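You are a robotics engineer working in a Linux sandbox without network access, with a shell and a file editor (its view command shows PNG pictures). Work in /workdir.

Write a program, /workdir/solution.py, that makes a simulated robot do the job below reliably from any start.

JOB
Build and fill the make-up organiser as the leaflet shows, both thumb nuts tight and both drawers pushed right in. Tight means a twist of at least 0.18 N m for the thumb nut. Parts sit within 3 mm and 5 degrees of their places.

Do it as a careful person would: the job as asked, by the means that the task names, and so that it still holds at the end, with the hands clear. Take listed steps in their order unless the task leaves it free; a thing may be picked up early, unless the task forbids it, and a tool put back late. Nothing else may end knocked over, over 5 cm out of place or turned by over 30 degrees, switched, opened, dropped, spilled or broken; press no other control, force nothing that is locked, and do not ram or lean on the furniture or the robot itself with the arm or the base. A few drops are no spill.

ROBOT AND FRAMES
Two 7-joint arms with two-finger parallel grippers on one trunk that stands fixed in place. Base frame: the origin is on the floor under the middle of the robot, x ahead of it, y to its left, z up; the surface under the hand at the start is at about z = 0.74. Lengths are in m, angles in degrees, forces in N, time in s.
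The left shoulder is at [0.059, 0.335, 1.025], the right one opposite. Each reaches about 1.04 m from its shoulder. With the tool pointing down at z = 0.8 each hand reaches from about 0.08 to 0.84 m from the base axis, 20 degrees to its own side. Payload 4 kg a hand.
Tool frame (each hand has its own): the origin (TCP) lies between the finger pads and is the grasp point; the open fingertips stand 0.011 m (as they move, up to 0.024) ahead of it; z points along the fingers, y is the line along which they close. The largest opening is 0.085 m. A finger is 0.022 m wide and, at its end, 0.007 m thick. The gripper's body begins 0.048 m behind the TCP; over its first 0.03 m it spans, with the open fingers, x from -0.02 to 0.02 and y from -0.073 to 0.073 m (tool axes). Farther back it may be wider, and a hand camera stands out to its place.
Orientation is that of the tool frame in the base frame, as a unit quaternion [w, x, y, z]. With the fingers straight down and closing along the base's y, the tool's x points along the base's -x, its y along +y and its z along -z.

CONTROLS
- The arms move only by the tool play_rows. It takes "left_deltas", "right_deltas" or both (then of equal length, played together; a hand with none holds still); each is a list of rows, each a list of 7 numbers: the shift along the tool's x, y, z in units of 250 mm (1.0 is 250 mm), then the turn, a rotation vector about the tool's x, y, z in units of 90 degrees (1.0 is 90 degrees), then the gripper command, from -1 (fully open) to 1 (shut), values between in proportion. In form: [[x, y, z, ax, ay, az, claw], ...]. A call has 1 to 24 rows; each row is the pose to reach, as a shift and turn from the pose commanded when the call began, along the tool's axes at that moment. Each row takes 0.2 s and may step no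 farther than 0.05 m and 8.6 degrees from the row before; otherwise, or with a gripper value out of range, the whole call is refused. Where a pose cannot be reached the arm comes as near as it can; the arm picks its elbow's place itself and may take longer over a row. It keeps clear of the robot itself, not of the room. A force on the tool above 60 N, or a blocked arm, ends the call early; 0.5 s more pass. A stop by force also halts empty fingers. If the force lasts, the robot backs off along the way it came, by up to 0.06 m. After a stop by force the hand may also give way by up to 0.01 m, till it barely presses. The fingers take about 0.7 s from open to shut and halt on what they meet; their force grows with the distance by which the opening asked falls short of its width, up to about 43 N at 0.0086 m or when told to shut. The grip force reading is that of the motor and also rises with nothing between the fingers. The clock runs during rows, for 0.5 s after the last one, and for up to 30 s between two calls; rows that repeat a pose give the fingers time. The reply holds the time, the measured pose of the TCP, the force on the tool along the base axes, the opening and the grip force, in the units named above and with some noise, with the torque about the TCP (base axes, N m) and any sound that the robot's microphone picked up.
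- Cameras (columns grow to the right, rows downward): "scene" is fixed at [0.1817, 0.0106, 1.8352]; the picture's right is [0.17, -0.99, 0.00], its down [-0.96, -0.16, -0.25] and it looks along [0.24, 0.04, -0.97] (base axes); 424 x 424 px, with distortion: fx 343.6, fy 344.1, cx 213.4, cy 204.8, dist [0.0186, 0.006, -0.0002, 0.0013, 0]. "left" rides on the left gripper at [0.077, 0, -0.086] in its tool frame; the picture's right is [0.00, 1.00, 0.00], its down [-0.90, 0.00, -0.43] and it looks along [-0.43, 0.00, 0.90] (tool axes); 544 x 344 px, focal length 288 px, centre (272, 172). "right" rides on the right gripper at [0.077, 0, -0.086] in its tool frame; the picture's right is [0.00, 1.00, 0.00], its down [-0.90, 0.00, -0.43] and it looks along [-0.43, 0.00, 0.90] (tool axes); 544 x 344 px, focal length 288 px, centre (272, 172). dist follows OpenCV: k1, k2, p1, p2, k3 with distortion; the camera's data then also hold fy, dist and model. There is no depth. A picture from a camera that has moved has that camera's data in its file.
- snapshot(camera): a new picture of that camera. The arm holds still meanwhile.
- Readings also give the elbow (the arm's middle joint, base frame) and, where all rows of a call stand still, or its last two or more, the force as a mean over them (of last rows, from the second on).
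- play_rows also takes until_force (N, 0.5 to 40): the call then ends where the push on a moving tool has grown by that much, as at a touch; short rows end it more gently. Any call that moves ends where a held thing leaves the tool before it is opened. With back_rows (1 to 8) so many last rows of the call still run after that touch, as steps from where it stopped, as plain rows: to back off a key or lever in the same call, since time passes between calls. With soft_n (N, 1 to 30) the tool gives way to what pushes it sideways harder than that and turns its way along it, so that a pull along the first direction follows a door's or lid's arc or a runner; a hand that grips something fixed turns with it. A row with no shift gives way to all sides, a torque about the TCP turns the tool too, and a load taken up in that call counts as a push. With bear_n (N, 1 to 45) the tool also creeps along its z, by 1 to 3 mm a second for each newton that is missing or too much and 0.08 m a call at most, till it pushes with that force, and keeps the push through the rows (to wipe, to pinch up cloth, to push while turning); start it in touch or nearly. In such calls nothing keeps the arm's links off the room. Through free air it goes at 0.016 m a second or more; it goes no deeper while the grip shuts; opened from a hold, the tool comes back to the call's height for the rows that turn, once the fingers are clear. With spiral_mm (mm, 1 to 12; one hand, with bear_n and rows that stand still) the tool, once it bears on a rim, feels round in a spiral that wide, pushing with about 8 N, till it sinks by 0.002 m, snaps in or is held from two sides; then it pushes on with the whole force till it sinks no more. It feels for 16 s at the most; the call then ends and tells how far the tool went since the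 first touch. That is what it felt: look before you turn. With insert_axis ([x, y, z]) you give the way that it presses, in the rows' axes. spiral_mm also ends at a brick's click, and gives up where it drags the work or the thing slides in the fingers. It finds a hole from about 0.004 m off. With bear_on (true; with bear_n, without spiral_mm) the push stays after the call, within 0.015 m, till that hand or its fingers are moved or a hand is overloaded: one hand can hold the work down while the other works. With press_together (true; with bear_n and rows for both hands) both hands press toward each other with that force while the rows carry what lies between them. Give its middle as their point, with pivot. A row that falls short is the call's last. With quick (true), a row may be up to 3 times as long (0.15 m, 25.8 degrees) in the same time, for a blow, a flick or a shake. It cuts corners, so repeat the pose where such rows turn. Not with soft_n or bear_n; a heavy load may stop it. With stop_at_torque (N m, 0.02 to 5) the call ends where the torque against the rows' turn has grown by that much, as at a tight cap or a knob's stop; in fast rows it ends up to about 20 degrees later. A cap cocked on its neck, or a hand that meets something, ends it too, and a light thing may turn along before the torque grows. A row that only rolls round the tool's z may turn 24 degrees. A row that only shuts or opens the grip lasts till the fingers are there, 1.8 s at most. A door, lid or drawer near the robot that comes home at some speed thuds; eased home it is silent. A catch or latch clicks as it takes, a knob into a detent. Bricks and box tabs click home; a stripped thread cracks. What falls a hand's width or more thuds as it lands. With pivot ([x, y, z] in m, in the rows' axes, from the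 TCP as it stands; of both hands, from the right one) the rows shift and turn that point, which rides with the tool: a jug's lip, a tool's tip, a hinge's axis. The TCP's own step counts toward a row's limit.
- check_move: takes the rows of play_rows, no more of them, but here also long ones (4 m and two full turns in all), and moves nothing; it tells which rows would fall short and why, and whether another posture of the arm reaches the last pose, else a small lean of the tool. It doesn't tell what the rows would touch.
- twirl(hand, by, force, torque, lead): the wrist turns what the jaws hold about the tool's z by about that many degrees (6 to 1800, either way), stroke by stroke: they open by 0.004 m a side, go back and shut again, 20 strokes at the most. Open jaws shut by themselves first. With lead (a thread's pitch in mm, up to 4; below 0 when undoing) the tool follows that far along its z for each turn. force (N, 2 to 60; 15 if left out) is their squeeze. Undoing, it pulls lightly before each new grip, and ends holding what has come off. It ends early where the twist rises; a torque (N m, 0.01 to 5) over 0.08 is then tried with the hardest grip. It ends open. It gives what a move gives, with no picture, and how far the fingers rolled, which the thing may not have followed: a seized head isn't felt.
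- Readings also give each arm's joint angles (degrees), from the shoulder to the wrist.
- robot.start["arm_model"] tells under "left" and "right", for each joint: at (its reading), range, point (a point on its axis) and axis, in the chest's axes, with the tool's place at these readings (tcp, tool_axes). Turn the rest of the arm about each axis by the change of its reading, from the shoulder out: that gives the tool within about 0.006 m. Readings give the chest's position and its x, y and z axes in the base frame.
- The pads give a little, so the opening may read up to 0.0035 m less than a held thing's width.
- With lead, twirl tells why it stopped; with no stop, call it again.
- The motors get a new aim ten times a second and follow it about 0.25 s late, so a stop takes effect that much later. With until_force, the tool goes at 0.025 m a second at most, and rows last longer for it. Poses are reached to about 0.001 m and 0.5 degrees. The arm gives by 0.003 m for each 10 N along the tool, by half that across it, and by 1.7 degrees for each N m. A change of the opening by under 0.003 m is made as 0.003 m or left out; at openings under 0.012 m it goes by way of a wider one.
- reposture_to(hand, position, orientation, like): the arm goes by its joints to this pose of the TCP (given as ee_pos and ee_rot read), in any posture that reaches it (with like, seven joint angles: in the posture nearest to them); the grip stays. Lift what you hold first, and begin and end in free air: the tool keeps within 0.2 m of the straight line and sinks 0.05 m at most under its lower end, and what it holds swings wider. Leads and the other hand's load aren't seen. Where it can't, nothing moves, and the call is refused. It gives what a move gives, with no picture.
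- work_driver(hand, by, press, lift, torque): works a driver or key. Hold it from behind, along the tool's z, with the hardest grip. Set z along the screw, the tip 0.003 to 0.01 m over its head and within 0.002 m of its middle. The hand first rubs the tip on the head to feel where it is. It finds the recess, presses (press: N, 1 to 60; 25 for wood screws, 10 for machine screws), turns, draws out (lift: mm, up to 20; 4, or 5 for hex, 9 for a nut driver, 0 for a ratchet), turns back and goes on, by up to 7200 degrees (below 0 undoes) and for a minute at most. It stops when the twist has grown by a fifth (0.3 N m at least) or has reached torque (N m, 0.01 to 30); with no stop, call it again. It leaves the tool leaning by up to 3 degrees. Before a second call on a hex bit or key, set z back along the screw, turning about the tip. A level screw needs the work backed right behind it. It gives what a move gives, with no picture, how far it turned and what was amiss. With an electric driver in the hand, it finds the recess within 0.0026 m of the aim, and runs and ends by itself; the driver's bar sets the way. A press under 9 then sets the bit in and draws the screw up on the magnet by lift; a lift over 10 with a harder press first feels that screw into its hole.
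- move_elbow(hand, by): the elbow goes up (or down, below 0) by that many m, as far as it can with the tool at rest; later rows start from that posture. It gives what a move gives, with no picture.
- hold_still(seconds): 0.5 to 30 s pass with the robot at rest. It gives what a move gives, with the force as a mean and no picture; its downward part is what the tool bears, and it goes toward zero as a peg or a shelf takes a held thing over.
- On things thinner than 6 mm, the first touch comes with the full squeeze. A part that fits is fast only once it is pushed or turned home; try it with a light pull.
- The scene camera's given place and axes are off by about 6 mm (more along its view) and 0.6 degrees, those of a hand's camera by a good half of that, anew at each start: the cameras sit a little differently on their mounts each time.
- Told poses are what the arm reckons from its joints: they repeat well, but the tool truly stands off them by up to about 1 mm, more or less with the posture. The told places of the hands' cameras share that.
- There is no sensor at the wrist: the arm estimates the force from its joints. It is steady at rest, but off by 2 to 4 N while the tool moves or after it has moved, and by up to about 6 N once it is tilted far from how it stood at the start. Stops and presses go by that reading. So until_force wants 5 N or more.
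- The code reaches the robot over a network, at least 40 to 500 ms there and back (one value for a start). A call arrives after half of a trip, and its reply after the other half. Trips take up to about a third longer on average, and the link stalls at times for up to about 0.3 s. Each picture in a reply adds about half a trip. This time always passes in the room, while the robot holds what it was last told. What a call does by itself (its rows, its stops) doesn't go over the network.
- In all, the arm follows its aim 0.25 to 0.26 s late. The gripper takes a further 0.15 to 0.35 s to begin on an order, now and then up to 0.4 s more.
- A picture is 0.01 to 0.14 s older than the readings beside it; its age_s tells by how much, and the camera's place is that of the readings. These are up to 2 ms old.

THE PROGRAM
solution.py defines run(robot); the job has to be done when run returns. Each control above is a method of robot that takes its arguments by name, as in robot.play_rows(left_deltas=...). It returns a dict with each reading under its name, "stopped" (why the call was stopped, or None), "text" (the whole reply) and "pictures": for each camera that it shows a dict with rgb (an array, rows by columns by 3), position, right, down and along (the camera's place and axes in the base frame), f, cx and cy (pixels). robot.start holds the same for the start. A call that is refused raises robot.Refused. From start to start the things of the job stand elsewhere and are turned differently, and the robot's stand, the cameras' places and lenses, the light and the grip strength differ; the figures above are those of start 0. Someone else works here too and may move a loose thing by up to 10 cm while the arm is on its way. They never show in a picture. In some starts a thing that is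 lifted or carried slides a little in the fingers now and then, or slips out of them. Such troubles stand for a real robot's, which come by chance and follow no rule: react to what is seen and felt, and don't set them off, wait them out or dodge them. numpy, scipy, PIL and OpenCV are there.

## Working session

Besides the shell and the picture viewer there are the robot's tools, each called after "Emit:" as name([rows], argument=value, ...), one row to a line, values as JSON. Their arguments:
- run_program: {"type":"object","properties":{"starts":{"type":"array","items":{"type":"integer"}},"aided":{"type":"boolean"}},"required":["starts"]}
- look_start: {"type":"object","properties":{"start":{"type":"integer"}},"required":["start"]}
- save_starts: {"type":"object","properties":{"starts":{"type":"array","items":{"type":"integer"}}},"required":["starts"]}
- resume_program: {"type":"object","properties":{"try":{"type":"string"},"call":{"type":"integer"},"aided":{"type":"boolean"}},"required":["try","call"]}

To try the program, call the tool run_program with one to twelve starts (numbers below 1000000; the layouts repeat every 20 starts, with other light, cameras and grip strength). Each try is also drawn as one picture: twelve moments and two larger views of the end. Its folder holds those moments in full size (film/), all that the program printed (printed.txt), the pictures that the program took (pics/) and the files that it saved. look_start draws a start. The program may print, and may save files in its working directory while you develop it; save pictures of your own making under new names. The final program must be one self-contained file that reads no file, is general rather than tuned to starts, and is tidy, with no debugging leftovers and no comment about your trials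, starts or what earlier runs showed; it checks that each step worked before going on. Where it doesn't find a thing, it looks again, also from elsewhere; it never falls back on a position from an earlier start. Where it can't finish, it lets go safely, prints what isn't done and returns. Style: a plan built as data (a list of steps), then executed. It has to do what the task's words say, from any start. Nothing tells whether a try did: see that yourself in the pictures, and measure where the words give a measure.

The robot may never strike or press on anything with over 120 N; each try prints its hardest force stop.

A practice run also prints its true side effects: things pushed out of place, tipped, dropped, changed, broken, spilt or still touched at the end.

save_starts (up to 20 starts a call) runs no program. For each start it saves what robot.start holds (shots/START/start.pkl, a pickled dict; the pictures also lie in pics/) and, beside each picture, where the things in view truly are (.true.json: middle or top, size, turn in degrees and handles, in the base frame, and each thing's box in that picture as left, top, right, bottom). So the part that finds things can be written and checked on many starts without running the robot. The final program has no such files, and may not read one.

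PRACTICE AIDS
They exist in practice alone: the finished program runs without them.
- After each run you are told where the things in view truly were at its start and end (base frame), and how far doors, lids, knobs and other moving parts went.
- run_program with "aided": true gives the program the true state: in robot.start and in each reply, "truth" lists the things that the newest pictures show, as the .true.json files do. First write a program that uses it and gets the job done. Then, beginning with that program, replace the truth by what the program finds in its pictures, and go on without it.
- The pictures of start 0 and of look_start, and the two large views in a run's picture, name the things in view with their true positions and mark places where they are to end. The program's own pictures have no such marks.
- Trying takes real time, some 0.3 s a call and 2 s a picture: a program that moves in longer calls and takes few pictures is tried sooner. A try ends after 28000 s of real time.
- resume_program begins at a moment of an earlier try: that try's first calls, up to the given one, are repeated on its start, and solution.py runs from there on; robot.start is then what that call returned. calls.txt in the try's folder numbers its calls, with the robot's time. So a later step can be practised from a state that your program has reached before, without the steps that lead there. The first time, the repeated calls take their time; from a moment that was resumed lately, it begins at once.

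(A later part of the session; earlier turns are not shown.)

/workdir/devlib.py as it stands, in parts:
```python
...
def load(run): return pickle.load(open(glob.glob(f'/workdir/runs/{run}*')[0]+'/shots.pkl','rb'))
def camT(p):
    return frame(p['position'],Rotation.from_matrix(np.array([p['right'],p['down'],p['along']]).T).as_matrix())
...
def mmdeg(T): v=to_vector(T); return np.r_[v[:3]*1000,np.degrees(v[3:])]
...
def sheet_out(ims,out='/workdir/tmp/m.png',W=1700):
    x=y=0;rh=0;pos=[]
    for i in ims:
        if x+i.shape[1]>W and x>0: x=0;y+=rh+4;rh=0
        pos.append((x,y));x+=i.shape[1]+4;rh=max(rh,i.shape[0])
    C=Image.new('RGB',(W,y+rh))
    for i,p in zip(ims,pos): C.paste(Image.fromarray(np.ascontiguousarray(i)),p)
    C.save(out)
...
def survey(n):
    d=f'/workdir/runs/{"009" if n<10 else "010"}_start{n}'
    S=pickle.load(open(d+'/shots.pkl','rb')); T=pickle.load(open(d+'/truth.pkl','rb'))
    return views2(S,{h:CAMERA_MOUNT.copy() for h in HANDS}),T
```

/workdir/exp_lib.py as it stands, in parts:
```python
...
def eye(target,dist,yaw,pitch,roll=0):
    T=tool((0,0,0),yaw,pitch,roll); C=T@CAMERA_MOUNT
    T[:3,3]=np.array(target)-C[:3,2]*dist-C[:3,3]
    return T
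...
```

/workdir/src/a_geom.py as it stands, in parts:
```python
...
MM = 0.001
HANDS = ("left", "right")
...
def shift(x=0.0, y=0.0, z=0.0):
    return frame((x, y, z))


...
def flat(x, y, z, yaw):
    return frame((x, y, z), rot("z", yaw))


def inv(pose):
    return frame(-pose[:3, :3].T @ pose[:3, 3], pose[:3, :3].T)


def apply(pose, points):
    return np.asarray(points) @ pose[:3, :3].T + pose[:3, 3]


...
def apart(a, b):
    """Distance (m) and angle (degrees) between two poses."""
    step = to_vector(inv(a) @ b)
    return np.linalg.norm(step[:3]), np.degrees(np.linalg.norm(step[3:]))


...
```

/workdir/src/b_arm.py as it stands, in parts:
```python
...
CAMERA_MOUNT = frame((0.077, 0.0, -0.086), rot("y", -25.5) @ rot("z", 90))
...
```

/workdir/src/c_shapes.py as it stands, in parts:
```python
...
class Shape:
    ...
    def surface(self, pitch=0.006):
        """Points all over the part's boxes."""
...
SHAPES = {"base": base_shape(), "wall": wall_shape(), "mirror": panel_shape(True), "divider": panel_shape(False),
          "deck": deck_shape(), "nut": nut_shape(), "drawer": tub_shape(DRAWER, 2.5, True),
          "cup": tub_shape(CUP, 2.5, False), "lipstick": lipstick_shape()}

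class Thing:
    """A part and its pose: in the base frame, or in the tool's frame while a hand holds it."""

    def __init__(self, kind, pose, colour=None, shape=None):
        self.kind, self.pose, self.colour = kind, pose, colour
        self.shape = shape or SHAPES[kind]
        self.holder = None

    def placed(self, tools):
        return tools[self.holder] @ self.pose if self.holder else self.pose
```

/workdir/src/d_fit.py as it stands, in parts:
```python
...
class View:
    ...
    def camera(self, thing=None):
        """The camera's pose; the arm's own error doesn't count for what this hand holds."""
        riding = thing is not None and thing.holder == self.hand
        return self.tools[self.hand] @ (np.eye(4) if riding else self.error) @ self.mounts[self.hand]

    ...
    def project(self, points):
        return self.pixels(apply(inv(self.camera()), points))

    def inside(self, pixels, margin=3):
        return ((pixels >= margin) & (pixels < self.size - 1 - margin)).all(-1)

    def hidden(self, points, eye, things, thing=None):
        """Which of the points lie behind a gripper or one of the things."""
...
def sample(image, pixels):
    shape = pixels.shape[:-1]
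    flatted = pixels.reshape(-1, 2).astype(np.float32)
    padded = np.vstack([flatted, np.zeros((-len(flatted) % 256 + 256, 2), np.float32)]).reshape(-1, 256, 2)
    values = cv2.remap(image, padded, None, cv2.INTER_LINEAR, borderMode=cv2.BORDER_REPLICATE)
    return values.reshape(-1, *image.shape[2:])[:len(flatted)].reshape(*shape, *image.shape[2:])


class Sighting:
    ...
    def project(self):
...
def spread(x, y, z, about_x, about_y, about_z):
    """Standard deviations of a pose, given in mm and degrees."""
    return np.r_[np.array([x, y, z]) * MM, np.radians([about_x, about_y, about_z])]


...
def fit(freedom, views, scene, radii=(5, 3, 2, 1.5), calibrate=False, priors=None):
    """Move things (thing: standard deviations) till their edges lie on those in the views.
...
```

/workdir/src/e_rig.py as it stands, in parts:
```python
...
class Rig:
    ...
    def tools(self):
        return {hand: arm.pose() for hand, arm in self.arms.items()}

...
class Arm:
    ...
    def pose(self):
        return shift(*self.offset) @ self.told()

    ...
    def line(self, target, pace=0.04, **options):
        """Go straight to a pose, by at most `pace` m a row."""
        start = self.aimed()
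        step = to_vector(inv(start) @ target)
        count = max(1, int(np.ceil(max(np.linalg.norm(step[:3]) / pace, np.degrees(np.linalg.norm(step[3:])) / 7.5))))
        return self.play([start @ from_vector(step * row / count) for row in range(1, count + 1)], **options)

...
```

View /workdir/tmp/m.png

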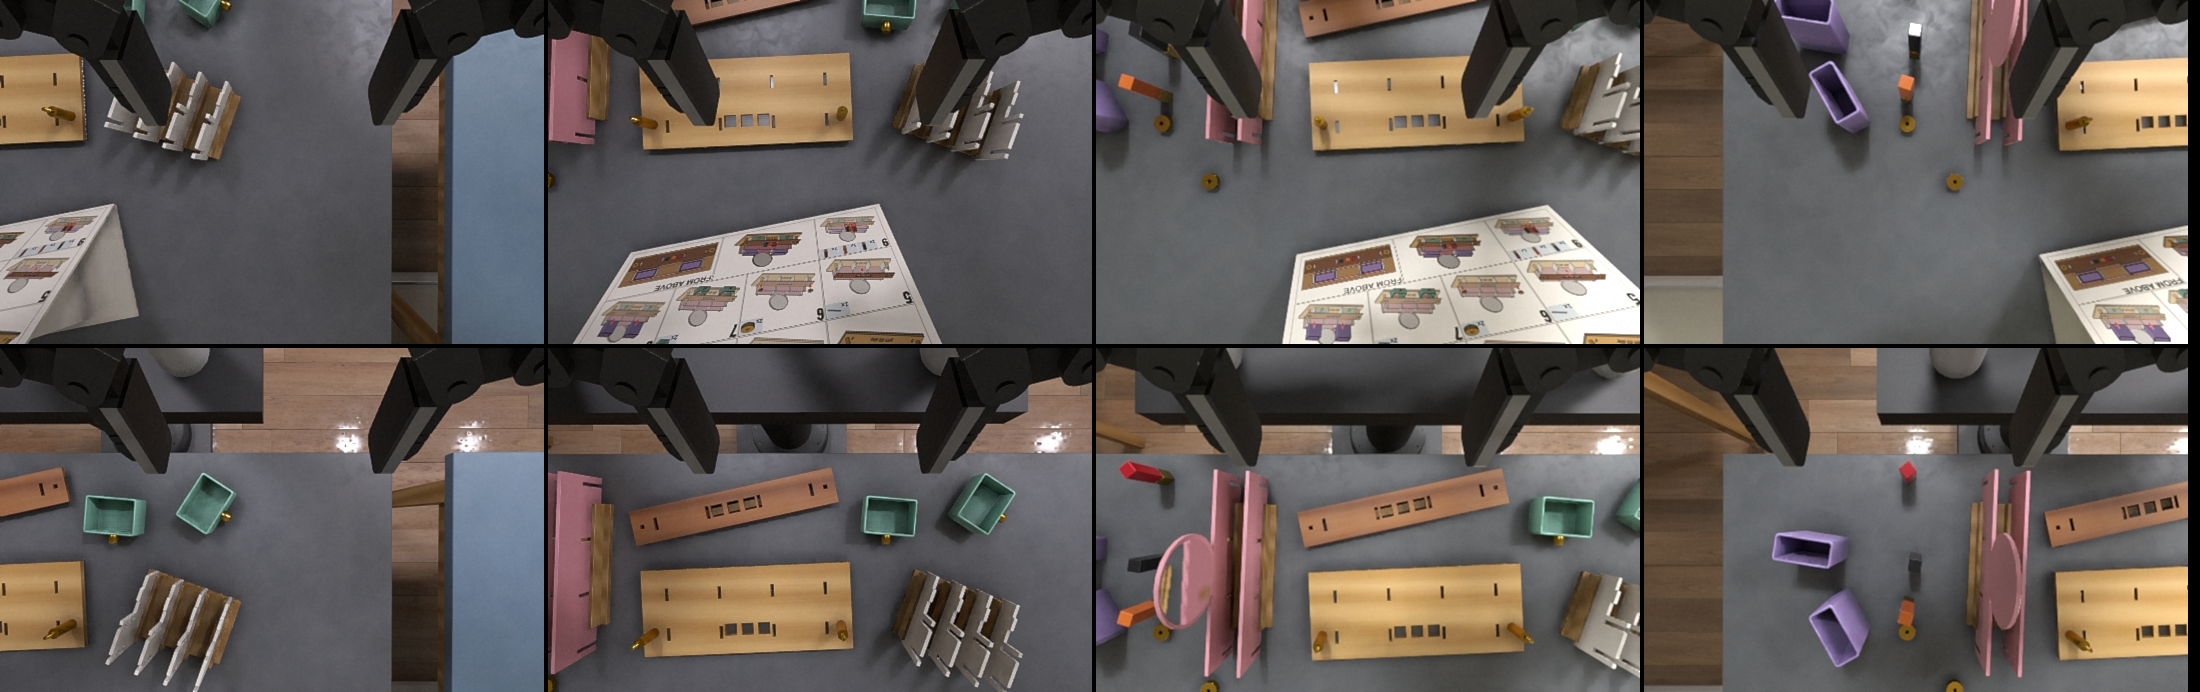

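```bash
cd /workdir && python - <<'EOF'
import re
s=open('src/c_shapes.py').read()
old=s[s.index("class Thing:"):]
new='''class Thing:
    """A part and its pose: in the robot's base frame, or in the frame of the hand or thing that holds it."""

    def __init__(self, kind, pose, colour=None, holder=None):
        self.kind, self.pose, self.holder = kind, pose, holder
        self.colour = colour or COLOUR_OF.get(kind)
        self.shape = SHAPES[kind]

    def placed(self, tools=None):
        if self.holder is None:
            return self.pose
        return (tools[self.holder] if self.holder in HANDS else self.holder.placed(tools)) @ self.pose
'''
s=s.replace(old,new)
s=s.replace('''class Thing:''','''COLOUR_OF = {}


class Thing:''')
open('src/c_shapes.py','w').write(s)
EOF
cat >> devlib.py <<'EOF'
KIND={'organiser base':'base','stepped wall panel':'wall','mirror panel':'mirror','slotted divider':'divider','deck board':'deck','small drawer':'drawer','brush cup':'cup','lipstick':'lipstick','thumb nut':'nut'}
def truth_things(T):
    out=[]
    for t in T:
        k=KIND[t['name']]; x,y,_=t['centre']; z={'base':.756,'wall':.755,'mirror':.748,'divider':.748,'deck':.751}.get(k,.74)
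        P=flat(x,y-.0012,z,t['yaw'])@shift(0,{'wall':-.001,'drawer':.0075}.get(k,0))
        if not any(o.kind==k and apart(o.pose,P)[0]<.004 for o in out): out.append(Thing(k,P))
    return out
EOF
cat > t9.py <<'EOF'
from devlib import *
import collections
C=collections.defaultdict(list); MO={}
for n in range(20):
    V,T=survey(n); th=truth_things(T)
    big=[t for t in th if t.kind in('base','deck','drawer','cup')]
    t0=time.time()
    sh=fit({t:spread(1,1,.3,.1,.1,1) for t in big},V,th,radii=(8,5,3,2,1.5),calibrate=True)
    MO[n]=V[0].mounts
    print(n,len(th),np.round(list(sh.values()),2),mmdeg(inv(CAMERA_MOUNT)@V[0].mounts['left']).round(1),mmdeg(inv(CAMERA_MOUNT)@V[0].mounts['right']).round(1),round(time.time()-t0,1))
pickle.dump(MO,open('tmp/mounts20.pkl','wb'))
EOF
python t9.py
```

```text
0 16 [0.99 1.   0.89 0.95 0.88 0.91] [ 0.4 -0.8 -6.2 -0.   0.1  0. ] [-0.3  2.  -7.3 -0.1 -0.2 -0.2] 0.9
1 16 [0.99 1.   0.39 0.98 0.81 1.  ] [ 1.3 -0.3  6.4 -0.3  0.2 -0.1] [ 0.1 -2.3 -0.4 -0.5 -0.2  0.1] 0.9
2 16 [0.98 0.99 0.89 0.98 0.88 0.94] [ 0.5  0.3  3.3 -0.3  0.1 -0.2] [ 3.5  0.6 -0.4  0.3 -0.3 -0.3] 1.0
3 16 [0.97 0.97 0.79 0.94 0.91 0.8 ] [-0.9 -1.9  0.7  0.1 -0.1  0.1] [ 1.7 -0.1  8.  -0.1 -0.3 -0.2] 1.1
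4 16 [0.99 0.99 0.9  0.89 0.89 0.92] [ 4.  -1.2  0.5  0.1 -0.  -0.2] [ 4.1 -0.5  2.6  0.1  0.1  0.1] 1.0
5 17 [0.98 1.   0.76 0.96 0.78 0.81] [ 2.9 -1.6  1.6 -0.2  0.3 -0. ] [ 0.4  0.2  1.9 -0.5 -0.  -0.2] 1.0
6 16 [0.98 0.98 0.77 0.92 0.84 0.88] [-0.6 -2.   7.7 -0.6 -0.  -0.1] [ 2.4  1.7 -0.4  0.  -0.1 -0. ] 0.9
7 16 [0.98 1.   0.8  0.88 0.9  0.91] [-0.5  2.7 -1.5  0.6  0.3  0.1] [-1.9 -2.   1.4 -0.1  0.  -0. ] 1.0
8 16 [0.98 0.99 0.88 0.99 0.54 0.92] [-4.2  3.   4.5 -0.2 -0.2  0.3] [-0.4  0.8  3.7 -0.1 -0.2  0.1] 1.0
9 17 [0.98 1.   0.82 0.79 0.79 0.87] [-3.5  2.2  5.4 -0.3 -0.3 -0.3] [-0.4  5.  -3.1  0.2 -0.1  0.2] 1.0
10 16 [0.97 1.   0.83 0.88 0.75 0.8 ] [ 3.7 -2.6 -0.5 -0.4 -0.1  0.1] [ 1.1 -0.9  3.9  0.2 -0.2 -0.3] 1.0
11 16 [0.98 1.   0.87 0.89 0.97 0.99] [ 4.6 -3.1  6.4 -0.1  0.1  0. ] [ 4.   0.6 -0.8 -0.1 -0.1  0.3] 0.9
12 16 [0.99 1.   0.7  0.81 0.88 0.83] [-1.7  0.8 -5.6 -0.3  0.1  0.1] [ 2.6  4.9 -3.7 -0.   0.2  0.4] 0.9
13 17 [0.97 0.99 0.81 0.84 0.89 0.9 ] [-2.   2.4  2.2  0.2  0.1  0.2] [ 1.7 -2.7 -1.8  0.1 -0.6  0.1] 1.0
14 16 [0.92 0.97 0.71 0.89 0.54 0.97] [ 4.7 -2.  -0.5 -0.1  0.3 -0.3] [ 3.7 -0.6 -5.7  0.2 -0.3 -0.1] 1.0
15 17 [0.99 1.   0.89 0.94 0.81 0.98] [ 4.   0.  -0.7 -0.1 -0.1  0.1] [-1.3  3.8  2.9  0.1 -0.1 -0.1] 1.0
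16 16 [0.98 1.   0.83 0.98 0.9  0.95] [-0.1  2.   3.7 -0.  -0.2  0. ] [ 0.1  3.6  1.9 -0.1 -0.1  0.4] 1.0
17 16 [0.97 0.99 0.61 1.   0.75 0.93] [ 0.6  0.7 -7.4  0.2 -0.2 -0.2] [-0.9  1.3  1.   0.1 -0.   0.2] 0.9
18 17 [0.98 0.99 0.84 0.95 0.56 0.95] [ 2.8 -1.4  3.5 -0.1  0.1 -0.1] [ 0.6 -1.7  4.2 -0.2  0.4  0.1] 1.0
19 16 [0.98 1.   0.83 0.85 0.73 0.86] [ 2.5  1.   7.9  0.  -0.4 -0.1] [ 2.7 -2.   0.9  0.2 -0.1 -0.2] 1.0
```

```bash
cd /workdir && cat > t10.py <<'EOF'
from devlib import *
import collections
MO=pickle.load(open('tmp/mounts20.pkl','rb'))
C=collections.defaultdict(list)
def table_colour(v):
    px=v.smooth[::4,::4].reshape(-1,3)+1
    l=np.log(px); ch=l-l.mean(1,keepdims=True)
    ok=(np.abs(ch).max(1)<.2)&(px.mean(1)>50)&(px.mean(1)<170)
    return np.median(px[ok],0)
for n in range(20):
    V,T=survey(n); th=truth_things(T)
    for h in HANDS: V[0].mounts[h]=MO[n][h]
    print(n,[np.round(table_colour(v)).astype(int).tolist() for v in V[1:3]+V[5:7]],[np.round(np.percentile(v.smooth[-100:].reshape(-1,3),97,axis=0)).astype(int).tolist() for v in (V[2],V[6])])
    for v in V:
        tc=table_colour(v); eye=v.camera()[:3,3]
        for t in th:
            P=t.shape.surface(.005); W=apply(t.pose,P)
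            px=v.project(W); ok=v.inside(px); 
            if ok.sum()<5: continue
            P,W,px=P[ok],W[ok],px[ok]
            m=np.zeros(v.rgb.shape[:2],np.uint8)
            for b in t.shape.boxes:
                cs=np.stack(np.meshgrid(*b),-1).reshape(-1,3)
                cv2.fillConvexPoly(m,cv2.convexHull(np.round(v.project(apply(t.pose,cs))).astype(np.int32)),1)
            m=cv2.erode(m,np.ones((3,3)))
            ok=(m[np.round(px[:,1]).astype(int),np.round(px[:,0]).astype(int)]>0)&~v.hidden(W,eye,th,t)
            if t.kind=='lipstick':
                C['lipgold'].append(np.c_[sample(v.smooth,px[ok&(P[:,2]<.02)])/tc,np.full((ok&(P[:,2]<.02)).sum(),n)]); ok&=P[:,2]>.045
            C[t.kind].append(np.c_[sample(v.smooth,px[ok])/tc,np.full(ok.sum(),n)])
        px=v.smooth[::8,::8].reshape(-1,3)/tc; C['all'].append(np.c_[px,np.full(len(px),n)])
C={k:np.vstack(c) for k,c in C.items()}
pickle.dump(C,open('tmp/colours.pkl','wb'))
ims=[]
for k,c in C.items():
    c=c[np.random.permutation(len(c))[:8000]]
    im=np.full((400,400,3),255,np.uint8); im[200,:]=200; im[:,200]=200
    s=c[:,:3].sum(1)+.1
    a=(c[:,0]-c[:,1])/s; b=(c[:,0]+c[:,1]-2*c[:,2])/s/np.sqrt(3)
    for x,y,col in zip(a,b,c[:,:3]):
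        cv2.circle(im,(int(200+x*230),int(200-y*230)),1,tuple(int(min(255,q*85)) for q in col),-1)
    cv2.putText(im,k+' v%.2f %.2f %.2f'%tuple(np.percentile(c[:,:3].max(1),[5,50,95])),(5,20),0,.6,(0,0,0),1); ims.append(im)
sheet_out(ims,W=1620)
EOF
python t10.py
```

```text
0 [[91, 93, 100], [92, 95, 103], [106, 109, 117], [97, 100, 108]] [[177, 147, 149], [179, 145, 139]]
1 [[91, 90, 92], [79, 80, 84], [103, 102, 106], [97, 98, 104]] [[149, 122, 127], [172, 143, 148]]
2 [[90, 93, 100], [95, 99, 108], [122, 129, 137], [112, 121, 130]] [[188, 157, 162], [216, 179, 179]]
3 [[103, 100, 101], [113, 108, 109], [106, 102, 103], [109, 107, 112]] [[204, 156, 150], [188, 153, 153]]
4 [[82, 81, 83], [91, 90, 91], [98, 100, 105], [85, 87, 91]] [[170, 143, 134], [175, 147, 130]]
5 [[84, 80, 83], [83, 81, 86], [109, 101, 103], [112, 107, 112]] [[149, 121, 127], [178, 138, 145]]
6 [[116, 111, 107], [111, 116, 122], [106, 95, 97], [98, 95, 100]] [[158, 153, 166], [147, 136, 142]]
7 [[87, 86, 90], [85, 85, 89], [98, 98, 100], [97, 98, 100]] [[187, 153, 127], [209, 172, 155]]
8 [[85, 84, 91], [87, 87, 96], [107, 104, 110], [109, 107, 113]] [[153, 126, 139], [188, 157, 166]]
9 [[97, 98, 102], [91, 92, 97], [110, 113, 121], [113, 119, 128]] [[212, 175, 172], [219, 187, 199]]
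10 [[101, 99, 106], [102, 103, 113], [101, 108, 117], [97, 107, 121]] [[178, 153, 169], [180, 173, 193]]
11 [[107, 108, 112], [91, 92, 96], [114, 111, 112], [90, 88, 90]] [[205, 167, 155], [210, 169, 154]]
12 [[82, 89, 101], [92, 100, 113], [83, 88, 99], [77, 84, 95]] [[164, 147, 166], [149, 143, 162]]
13 [[89, 89, 98], [91, 91, 100], [106, 107, 114], [90, 91, 100]] [[180, 147, 147], [207, 167, 165]]
14 [[69, 70, 72], [73, 73, 76], [80, 82, 84], [77, 81, 85]] [[123, 99, 102], [150, 130, 138]]
15 [[100, 103, 111], [110, 114, 125], [106, 104, 110], [118, 119, 127]] [[175, 156, 173], [217, 190, 207]]
16 [[80, 81, 86], [94, 96, 103], [91, 94, 97], [87, 90, 95]] [[168, 142, 149], [172, 148, 157]]
17 [[88, 86, 88], [90, 89, 92], [93, 91, 95], [97, 96, 98]] [[202, 166, 137], [225, 186, 156]]
18 [[78, 79, 89], [71, 74, 84], [83, 82, 90], [73, 77, 87]] [[122, 107, 122], [140, 120, 136]]
19 [[80, 78, 81], [80, 80, 84], [94, 93, 96], [94, 95, 99]] [[143, 113, 120], [166, 138, 144]]
```

View /workdir/tmp/m.png

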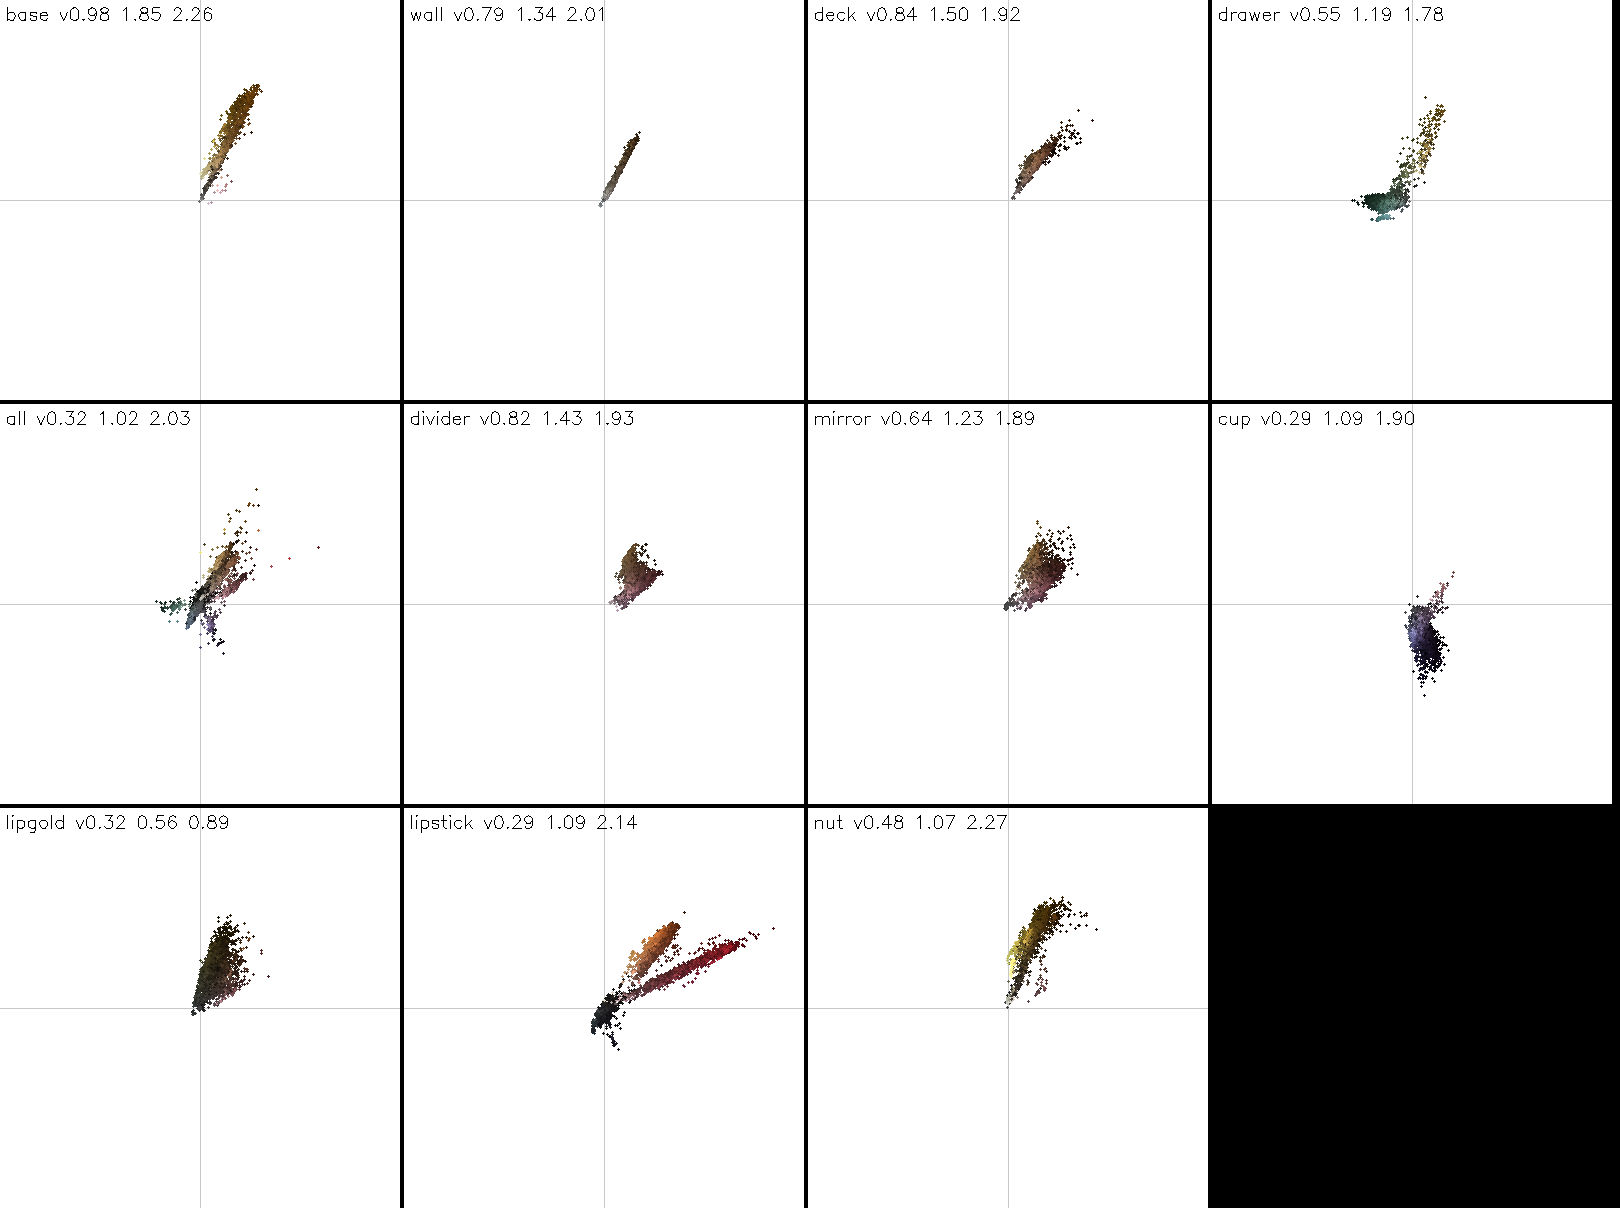

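```bash
cd /workdir && cat > t11.py <<'EOF'
from devlib import *
from scipy.optimize import minimize
import json
MO=pickle.load(open('tmp/mounts20.pkl','rb'))
def corners(p):
    x,y,yaw,w,d,h,back=p
    P=np.array([(s*w/2,b,c) for s in(-1,1) for b,c in((0,0),(d,h),(back,0))])
    return apply(flat(x,y,.74,yaw),P)
for n,p0 in ((7,(.68,-.05,-80,.42,.08,.25,.15)),(17,(.7,.04,-90,.42,.08,.25,.15)),(4,(.7,.2,-90,.42,.08,.25,.15)),(11,(.7,.16,-90,.42,.08,.25,.15))):
    V,T=survey(n); th=truth_things(T)
    for h in HANDS: V[0].mounts[h]=MO[n][h]
    ms=[]
    for v in (V[2],V[3],V[6],V[7]):
        s=v.smooth; m=((s.min(2)>135)&(s.max(2)-s.min(2)<35)).astype(np.uint8); m[150:]=0
        k,lab,st,_=cv2.connectedComponentsWithStats(m)
        st[0,4]=0; i=st[:,4].argmax()
        if st[i,4]<1500: continue
        hull=cv2.convexHull(np.argwhere(lab==i)[:,::-1].astype(np.int32)); M=np.zeros_like(m); cv2.fillConvexPoly(M,hull,1); ms.append((v,M))
    def cost(q):
        p=np.array(p0)+q*[.02,.02,5,.02,.02,0,0]; c=0
        for v,M in ms[:]:
            if v not in (V[2],V[6]): continue
            R=np.zeros(M.shape,np.uint8); cv2.fillConvexPoly(R,cv2.convexHull(np.round(v.project(corners(p)[[0,1,3,4]])*16).astype(np.int32)),255,cv2.LINE_AA,4)
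            c+=np.abs(R/255.-M).sum()
        return c
    r=minimize(cost,np.zeros(7),method='Powell'); r=minimize(cost,r.x,method='Nelder-Mead',options=dict(initial_simplex=r.x+np.vstack([np.zeros(7),np.eye(7)*.3])))
    p=np.array(p0)+r.x*[.02,.02,5,.02,.02,0,0]; print(n,p,r.fun)
    if n==7:
        ims=[]
        for v in (V[3],V[2],V[6],V[7]):
            im=v.rgb.astype(np.uint8).copy(); c=np.round(v.project(corners(p))).astype(int)
            for a,b in((0,1),(1,2),(2,0),(3,4),(4,5),(5,3),(0,3),(1,4),(2,5)): cv2.line(im,tuple(c[a].tolist()),tuple(c[b].tolist()),(255,0,0),1)
            ims.append(im[:180])
    st=pickle.load(open(f'shots/{n}/start.pkl','rb'))['pictures']['scene']
    C=camT(st); L=apply(inv(C),corners(p)); px=cv2.projectPoints(L,np.zeros(3),np.zeros(3),np.array([[st['f'],0,st['cx']],[0,st['fy'],st['cy']],[0,0,1]]),np.array(st['dist']))[0][:,0]
    im=cv2.resize(st['rgb'],None,fx=2,fy=2,interpolation=cv2.INTER_CUBIC); c=np.round(px*2).astype(int)
    for a,b in((0,1),(1,2),(2,0),(3,4),(4,5),(5,3),(0,3),(1,4),(2,5)): cv2.line(im,tuple(c[a].tolist()),tuple(c[b].tolist()),(255,0,0),1)
    ims.append(im[0:420,150:700])
sheet_out(ims,W=1120)
EOF
python t11.py
```

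```text
7 [  0.696   0.01  -78.668   0.421   0.136   0.25    0.15 ] 780.5882352941176
17 [  0.637  -0.082 -90.299   0.436   0.131   0.25    0.15 ] 1274.6588235294116
4 [  0.638   0.073 -88.739   0.242   0.097   0.25    0.15 ] 24240.141176470588
11 [  0.656   0.191 -98.736   0.431   0.152   0.25    0.15 ] 2783.6156862745097
```

View /workdir/tmp/m.png

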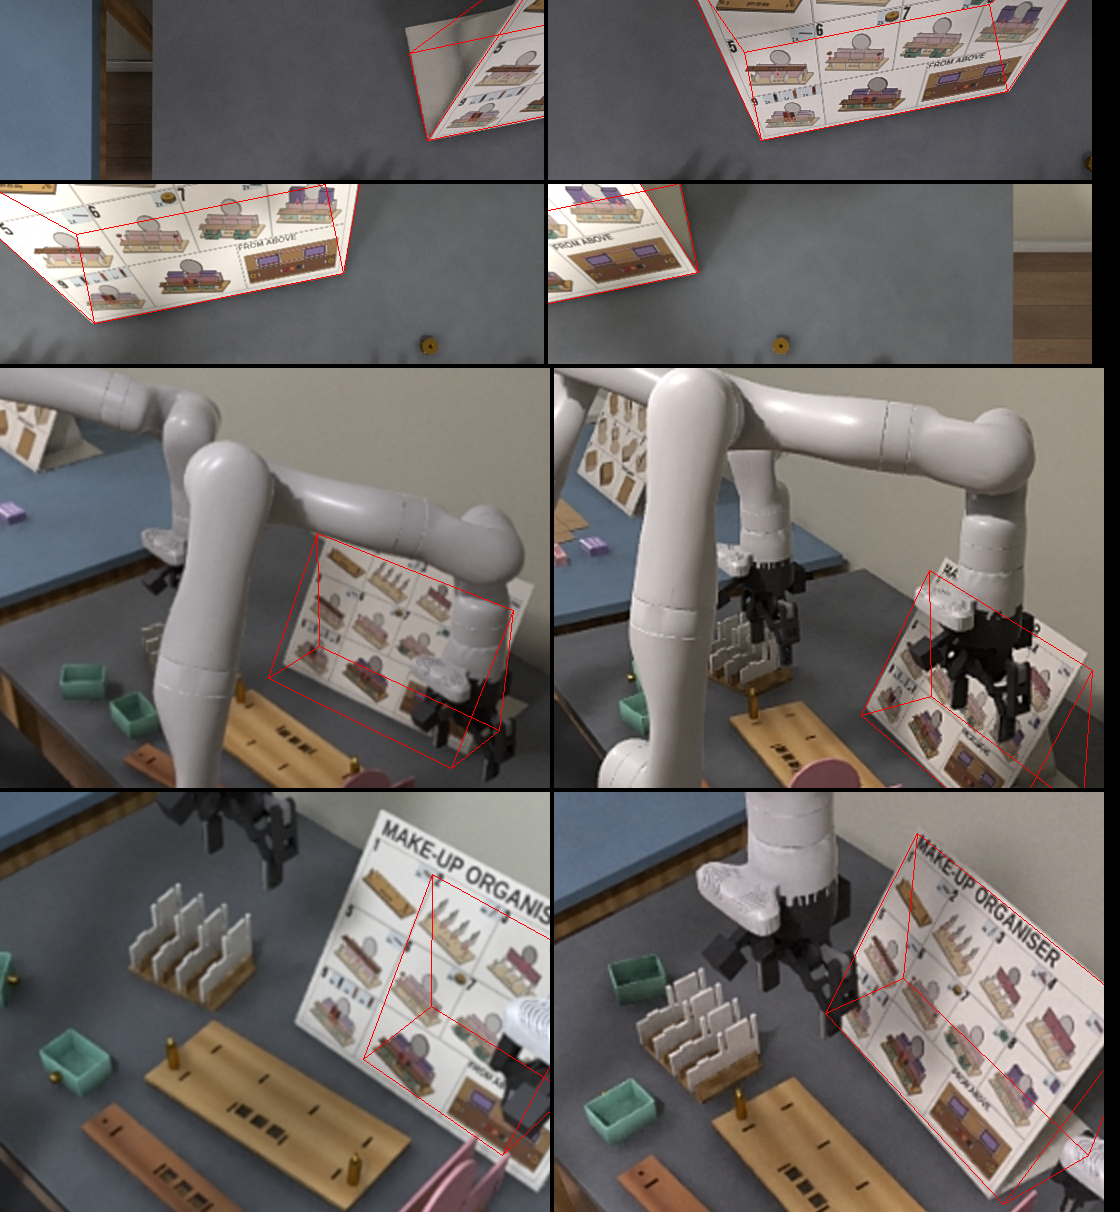

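```bash
cd /workdir && cat > t12.py <<'EOF'
from devlib import *
MO=pickle.load(open('tmp/mounts20.pkl','rb'))
def boxes_on(v,pose,boxes,z=3,margin=.03):
    im=cv2.resize(v.rgb.astype(np.uint8),None,fx=z,fy=z,interpolation=cv2.INTER_CUBIC); allp=[]
    for b in boxes:
        cs=np.array([(x,y,zz) for x in b[0] for y in b[1] for zz in b[2]])*MM; p=(v.project(apply(pose,cs))+.5)*z-.5; allp.append(p)
        for i in range(8):
            for k in(1,2,4):
                if not i&k: cv2.line(im,tuple(np.round(p[i]*16).astype(int).tolist()),tuple(np.round(p[i|k]*16).astype(int).tolist()),(0,255,0),1,cv2.LINE_AA,4)
    P=np.vstack(allp); lo=np.maximum(P.min(0)-50,0).astype(int); hi=(P.max(0)+50).astype(int)
    return im[lo[1]:hi[1],lo[0]:hi[0]]
if __name__=='__main__':
  ims=[]
  for n,vs,vp,vd in((7,(0,3),(4,6),(1,)),(13,(0,3),(5,7),())):
    V,T=survey(n); th=truth_things(T)
    for h in HANDS: V[0].mounts[h]=MO[n][h]
    W=[t for t in th if t.kind=='wall']; R=W[0].pose.copy(); R[:3,3]=np.mean([w.pose[:3,3] for w in W],0); R[2,3]=.74
    print([mmdeg(inv(R)@w.pose).round(1)[:3] for w in W])
    for i in vs: ims.append(boxes_on(V[i],R,[[(-84,84),(-50,50),(0,25)]]))
    m=[t for t in th if t.kind=='mirror'][0]; d=[t for t in th if t.kind=='divider'][0]; print(mmdeg(inv(m.pose)@d.pose))
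    R=m.pose@shift(0,-.022,-.008)
    for i in vp: ims.append(boxes_on(V[i],R,[[(-90,90),(-42,42),(0,25)]]))
  sheet_out(ims,W=1700)
EOF
python t12.py
```

```text
[array([-62.6,  -0.4,  15. ]), array([-21.2,  -0.3,  15. ]), array([21.2,  0.3, 15. ]), array([62.6,  0.4, 15. ])]
[  0.306 -44.044   0.      0.      0.      0.   ]
[array([-63.4,  -0.5,  15. ]), array([-20.7,  -0.1,  15. ]), array([20.7,  0.1, 15. ]), array([63.4,  0.5, 15. ])]
[  0. -44.   0.   0.   0.   0.]
```

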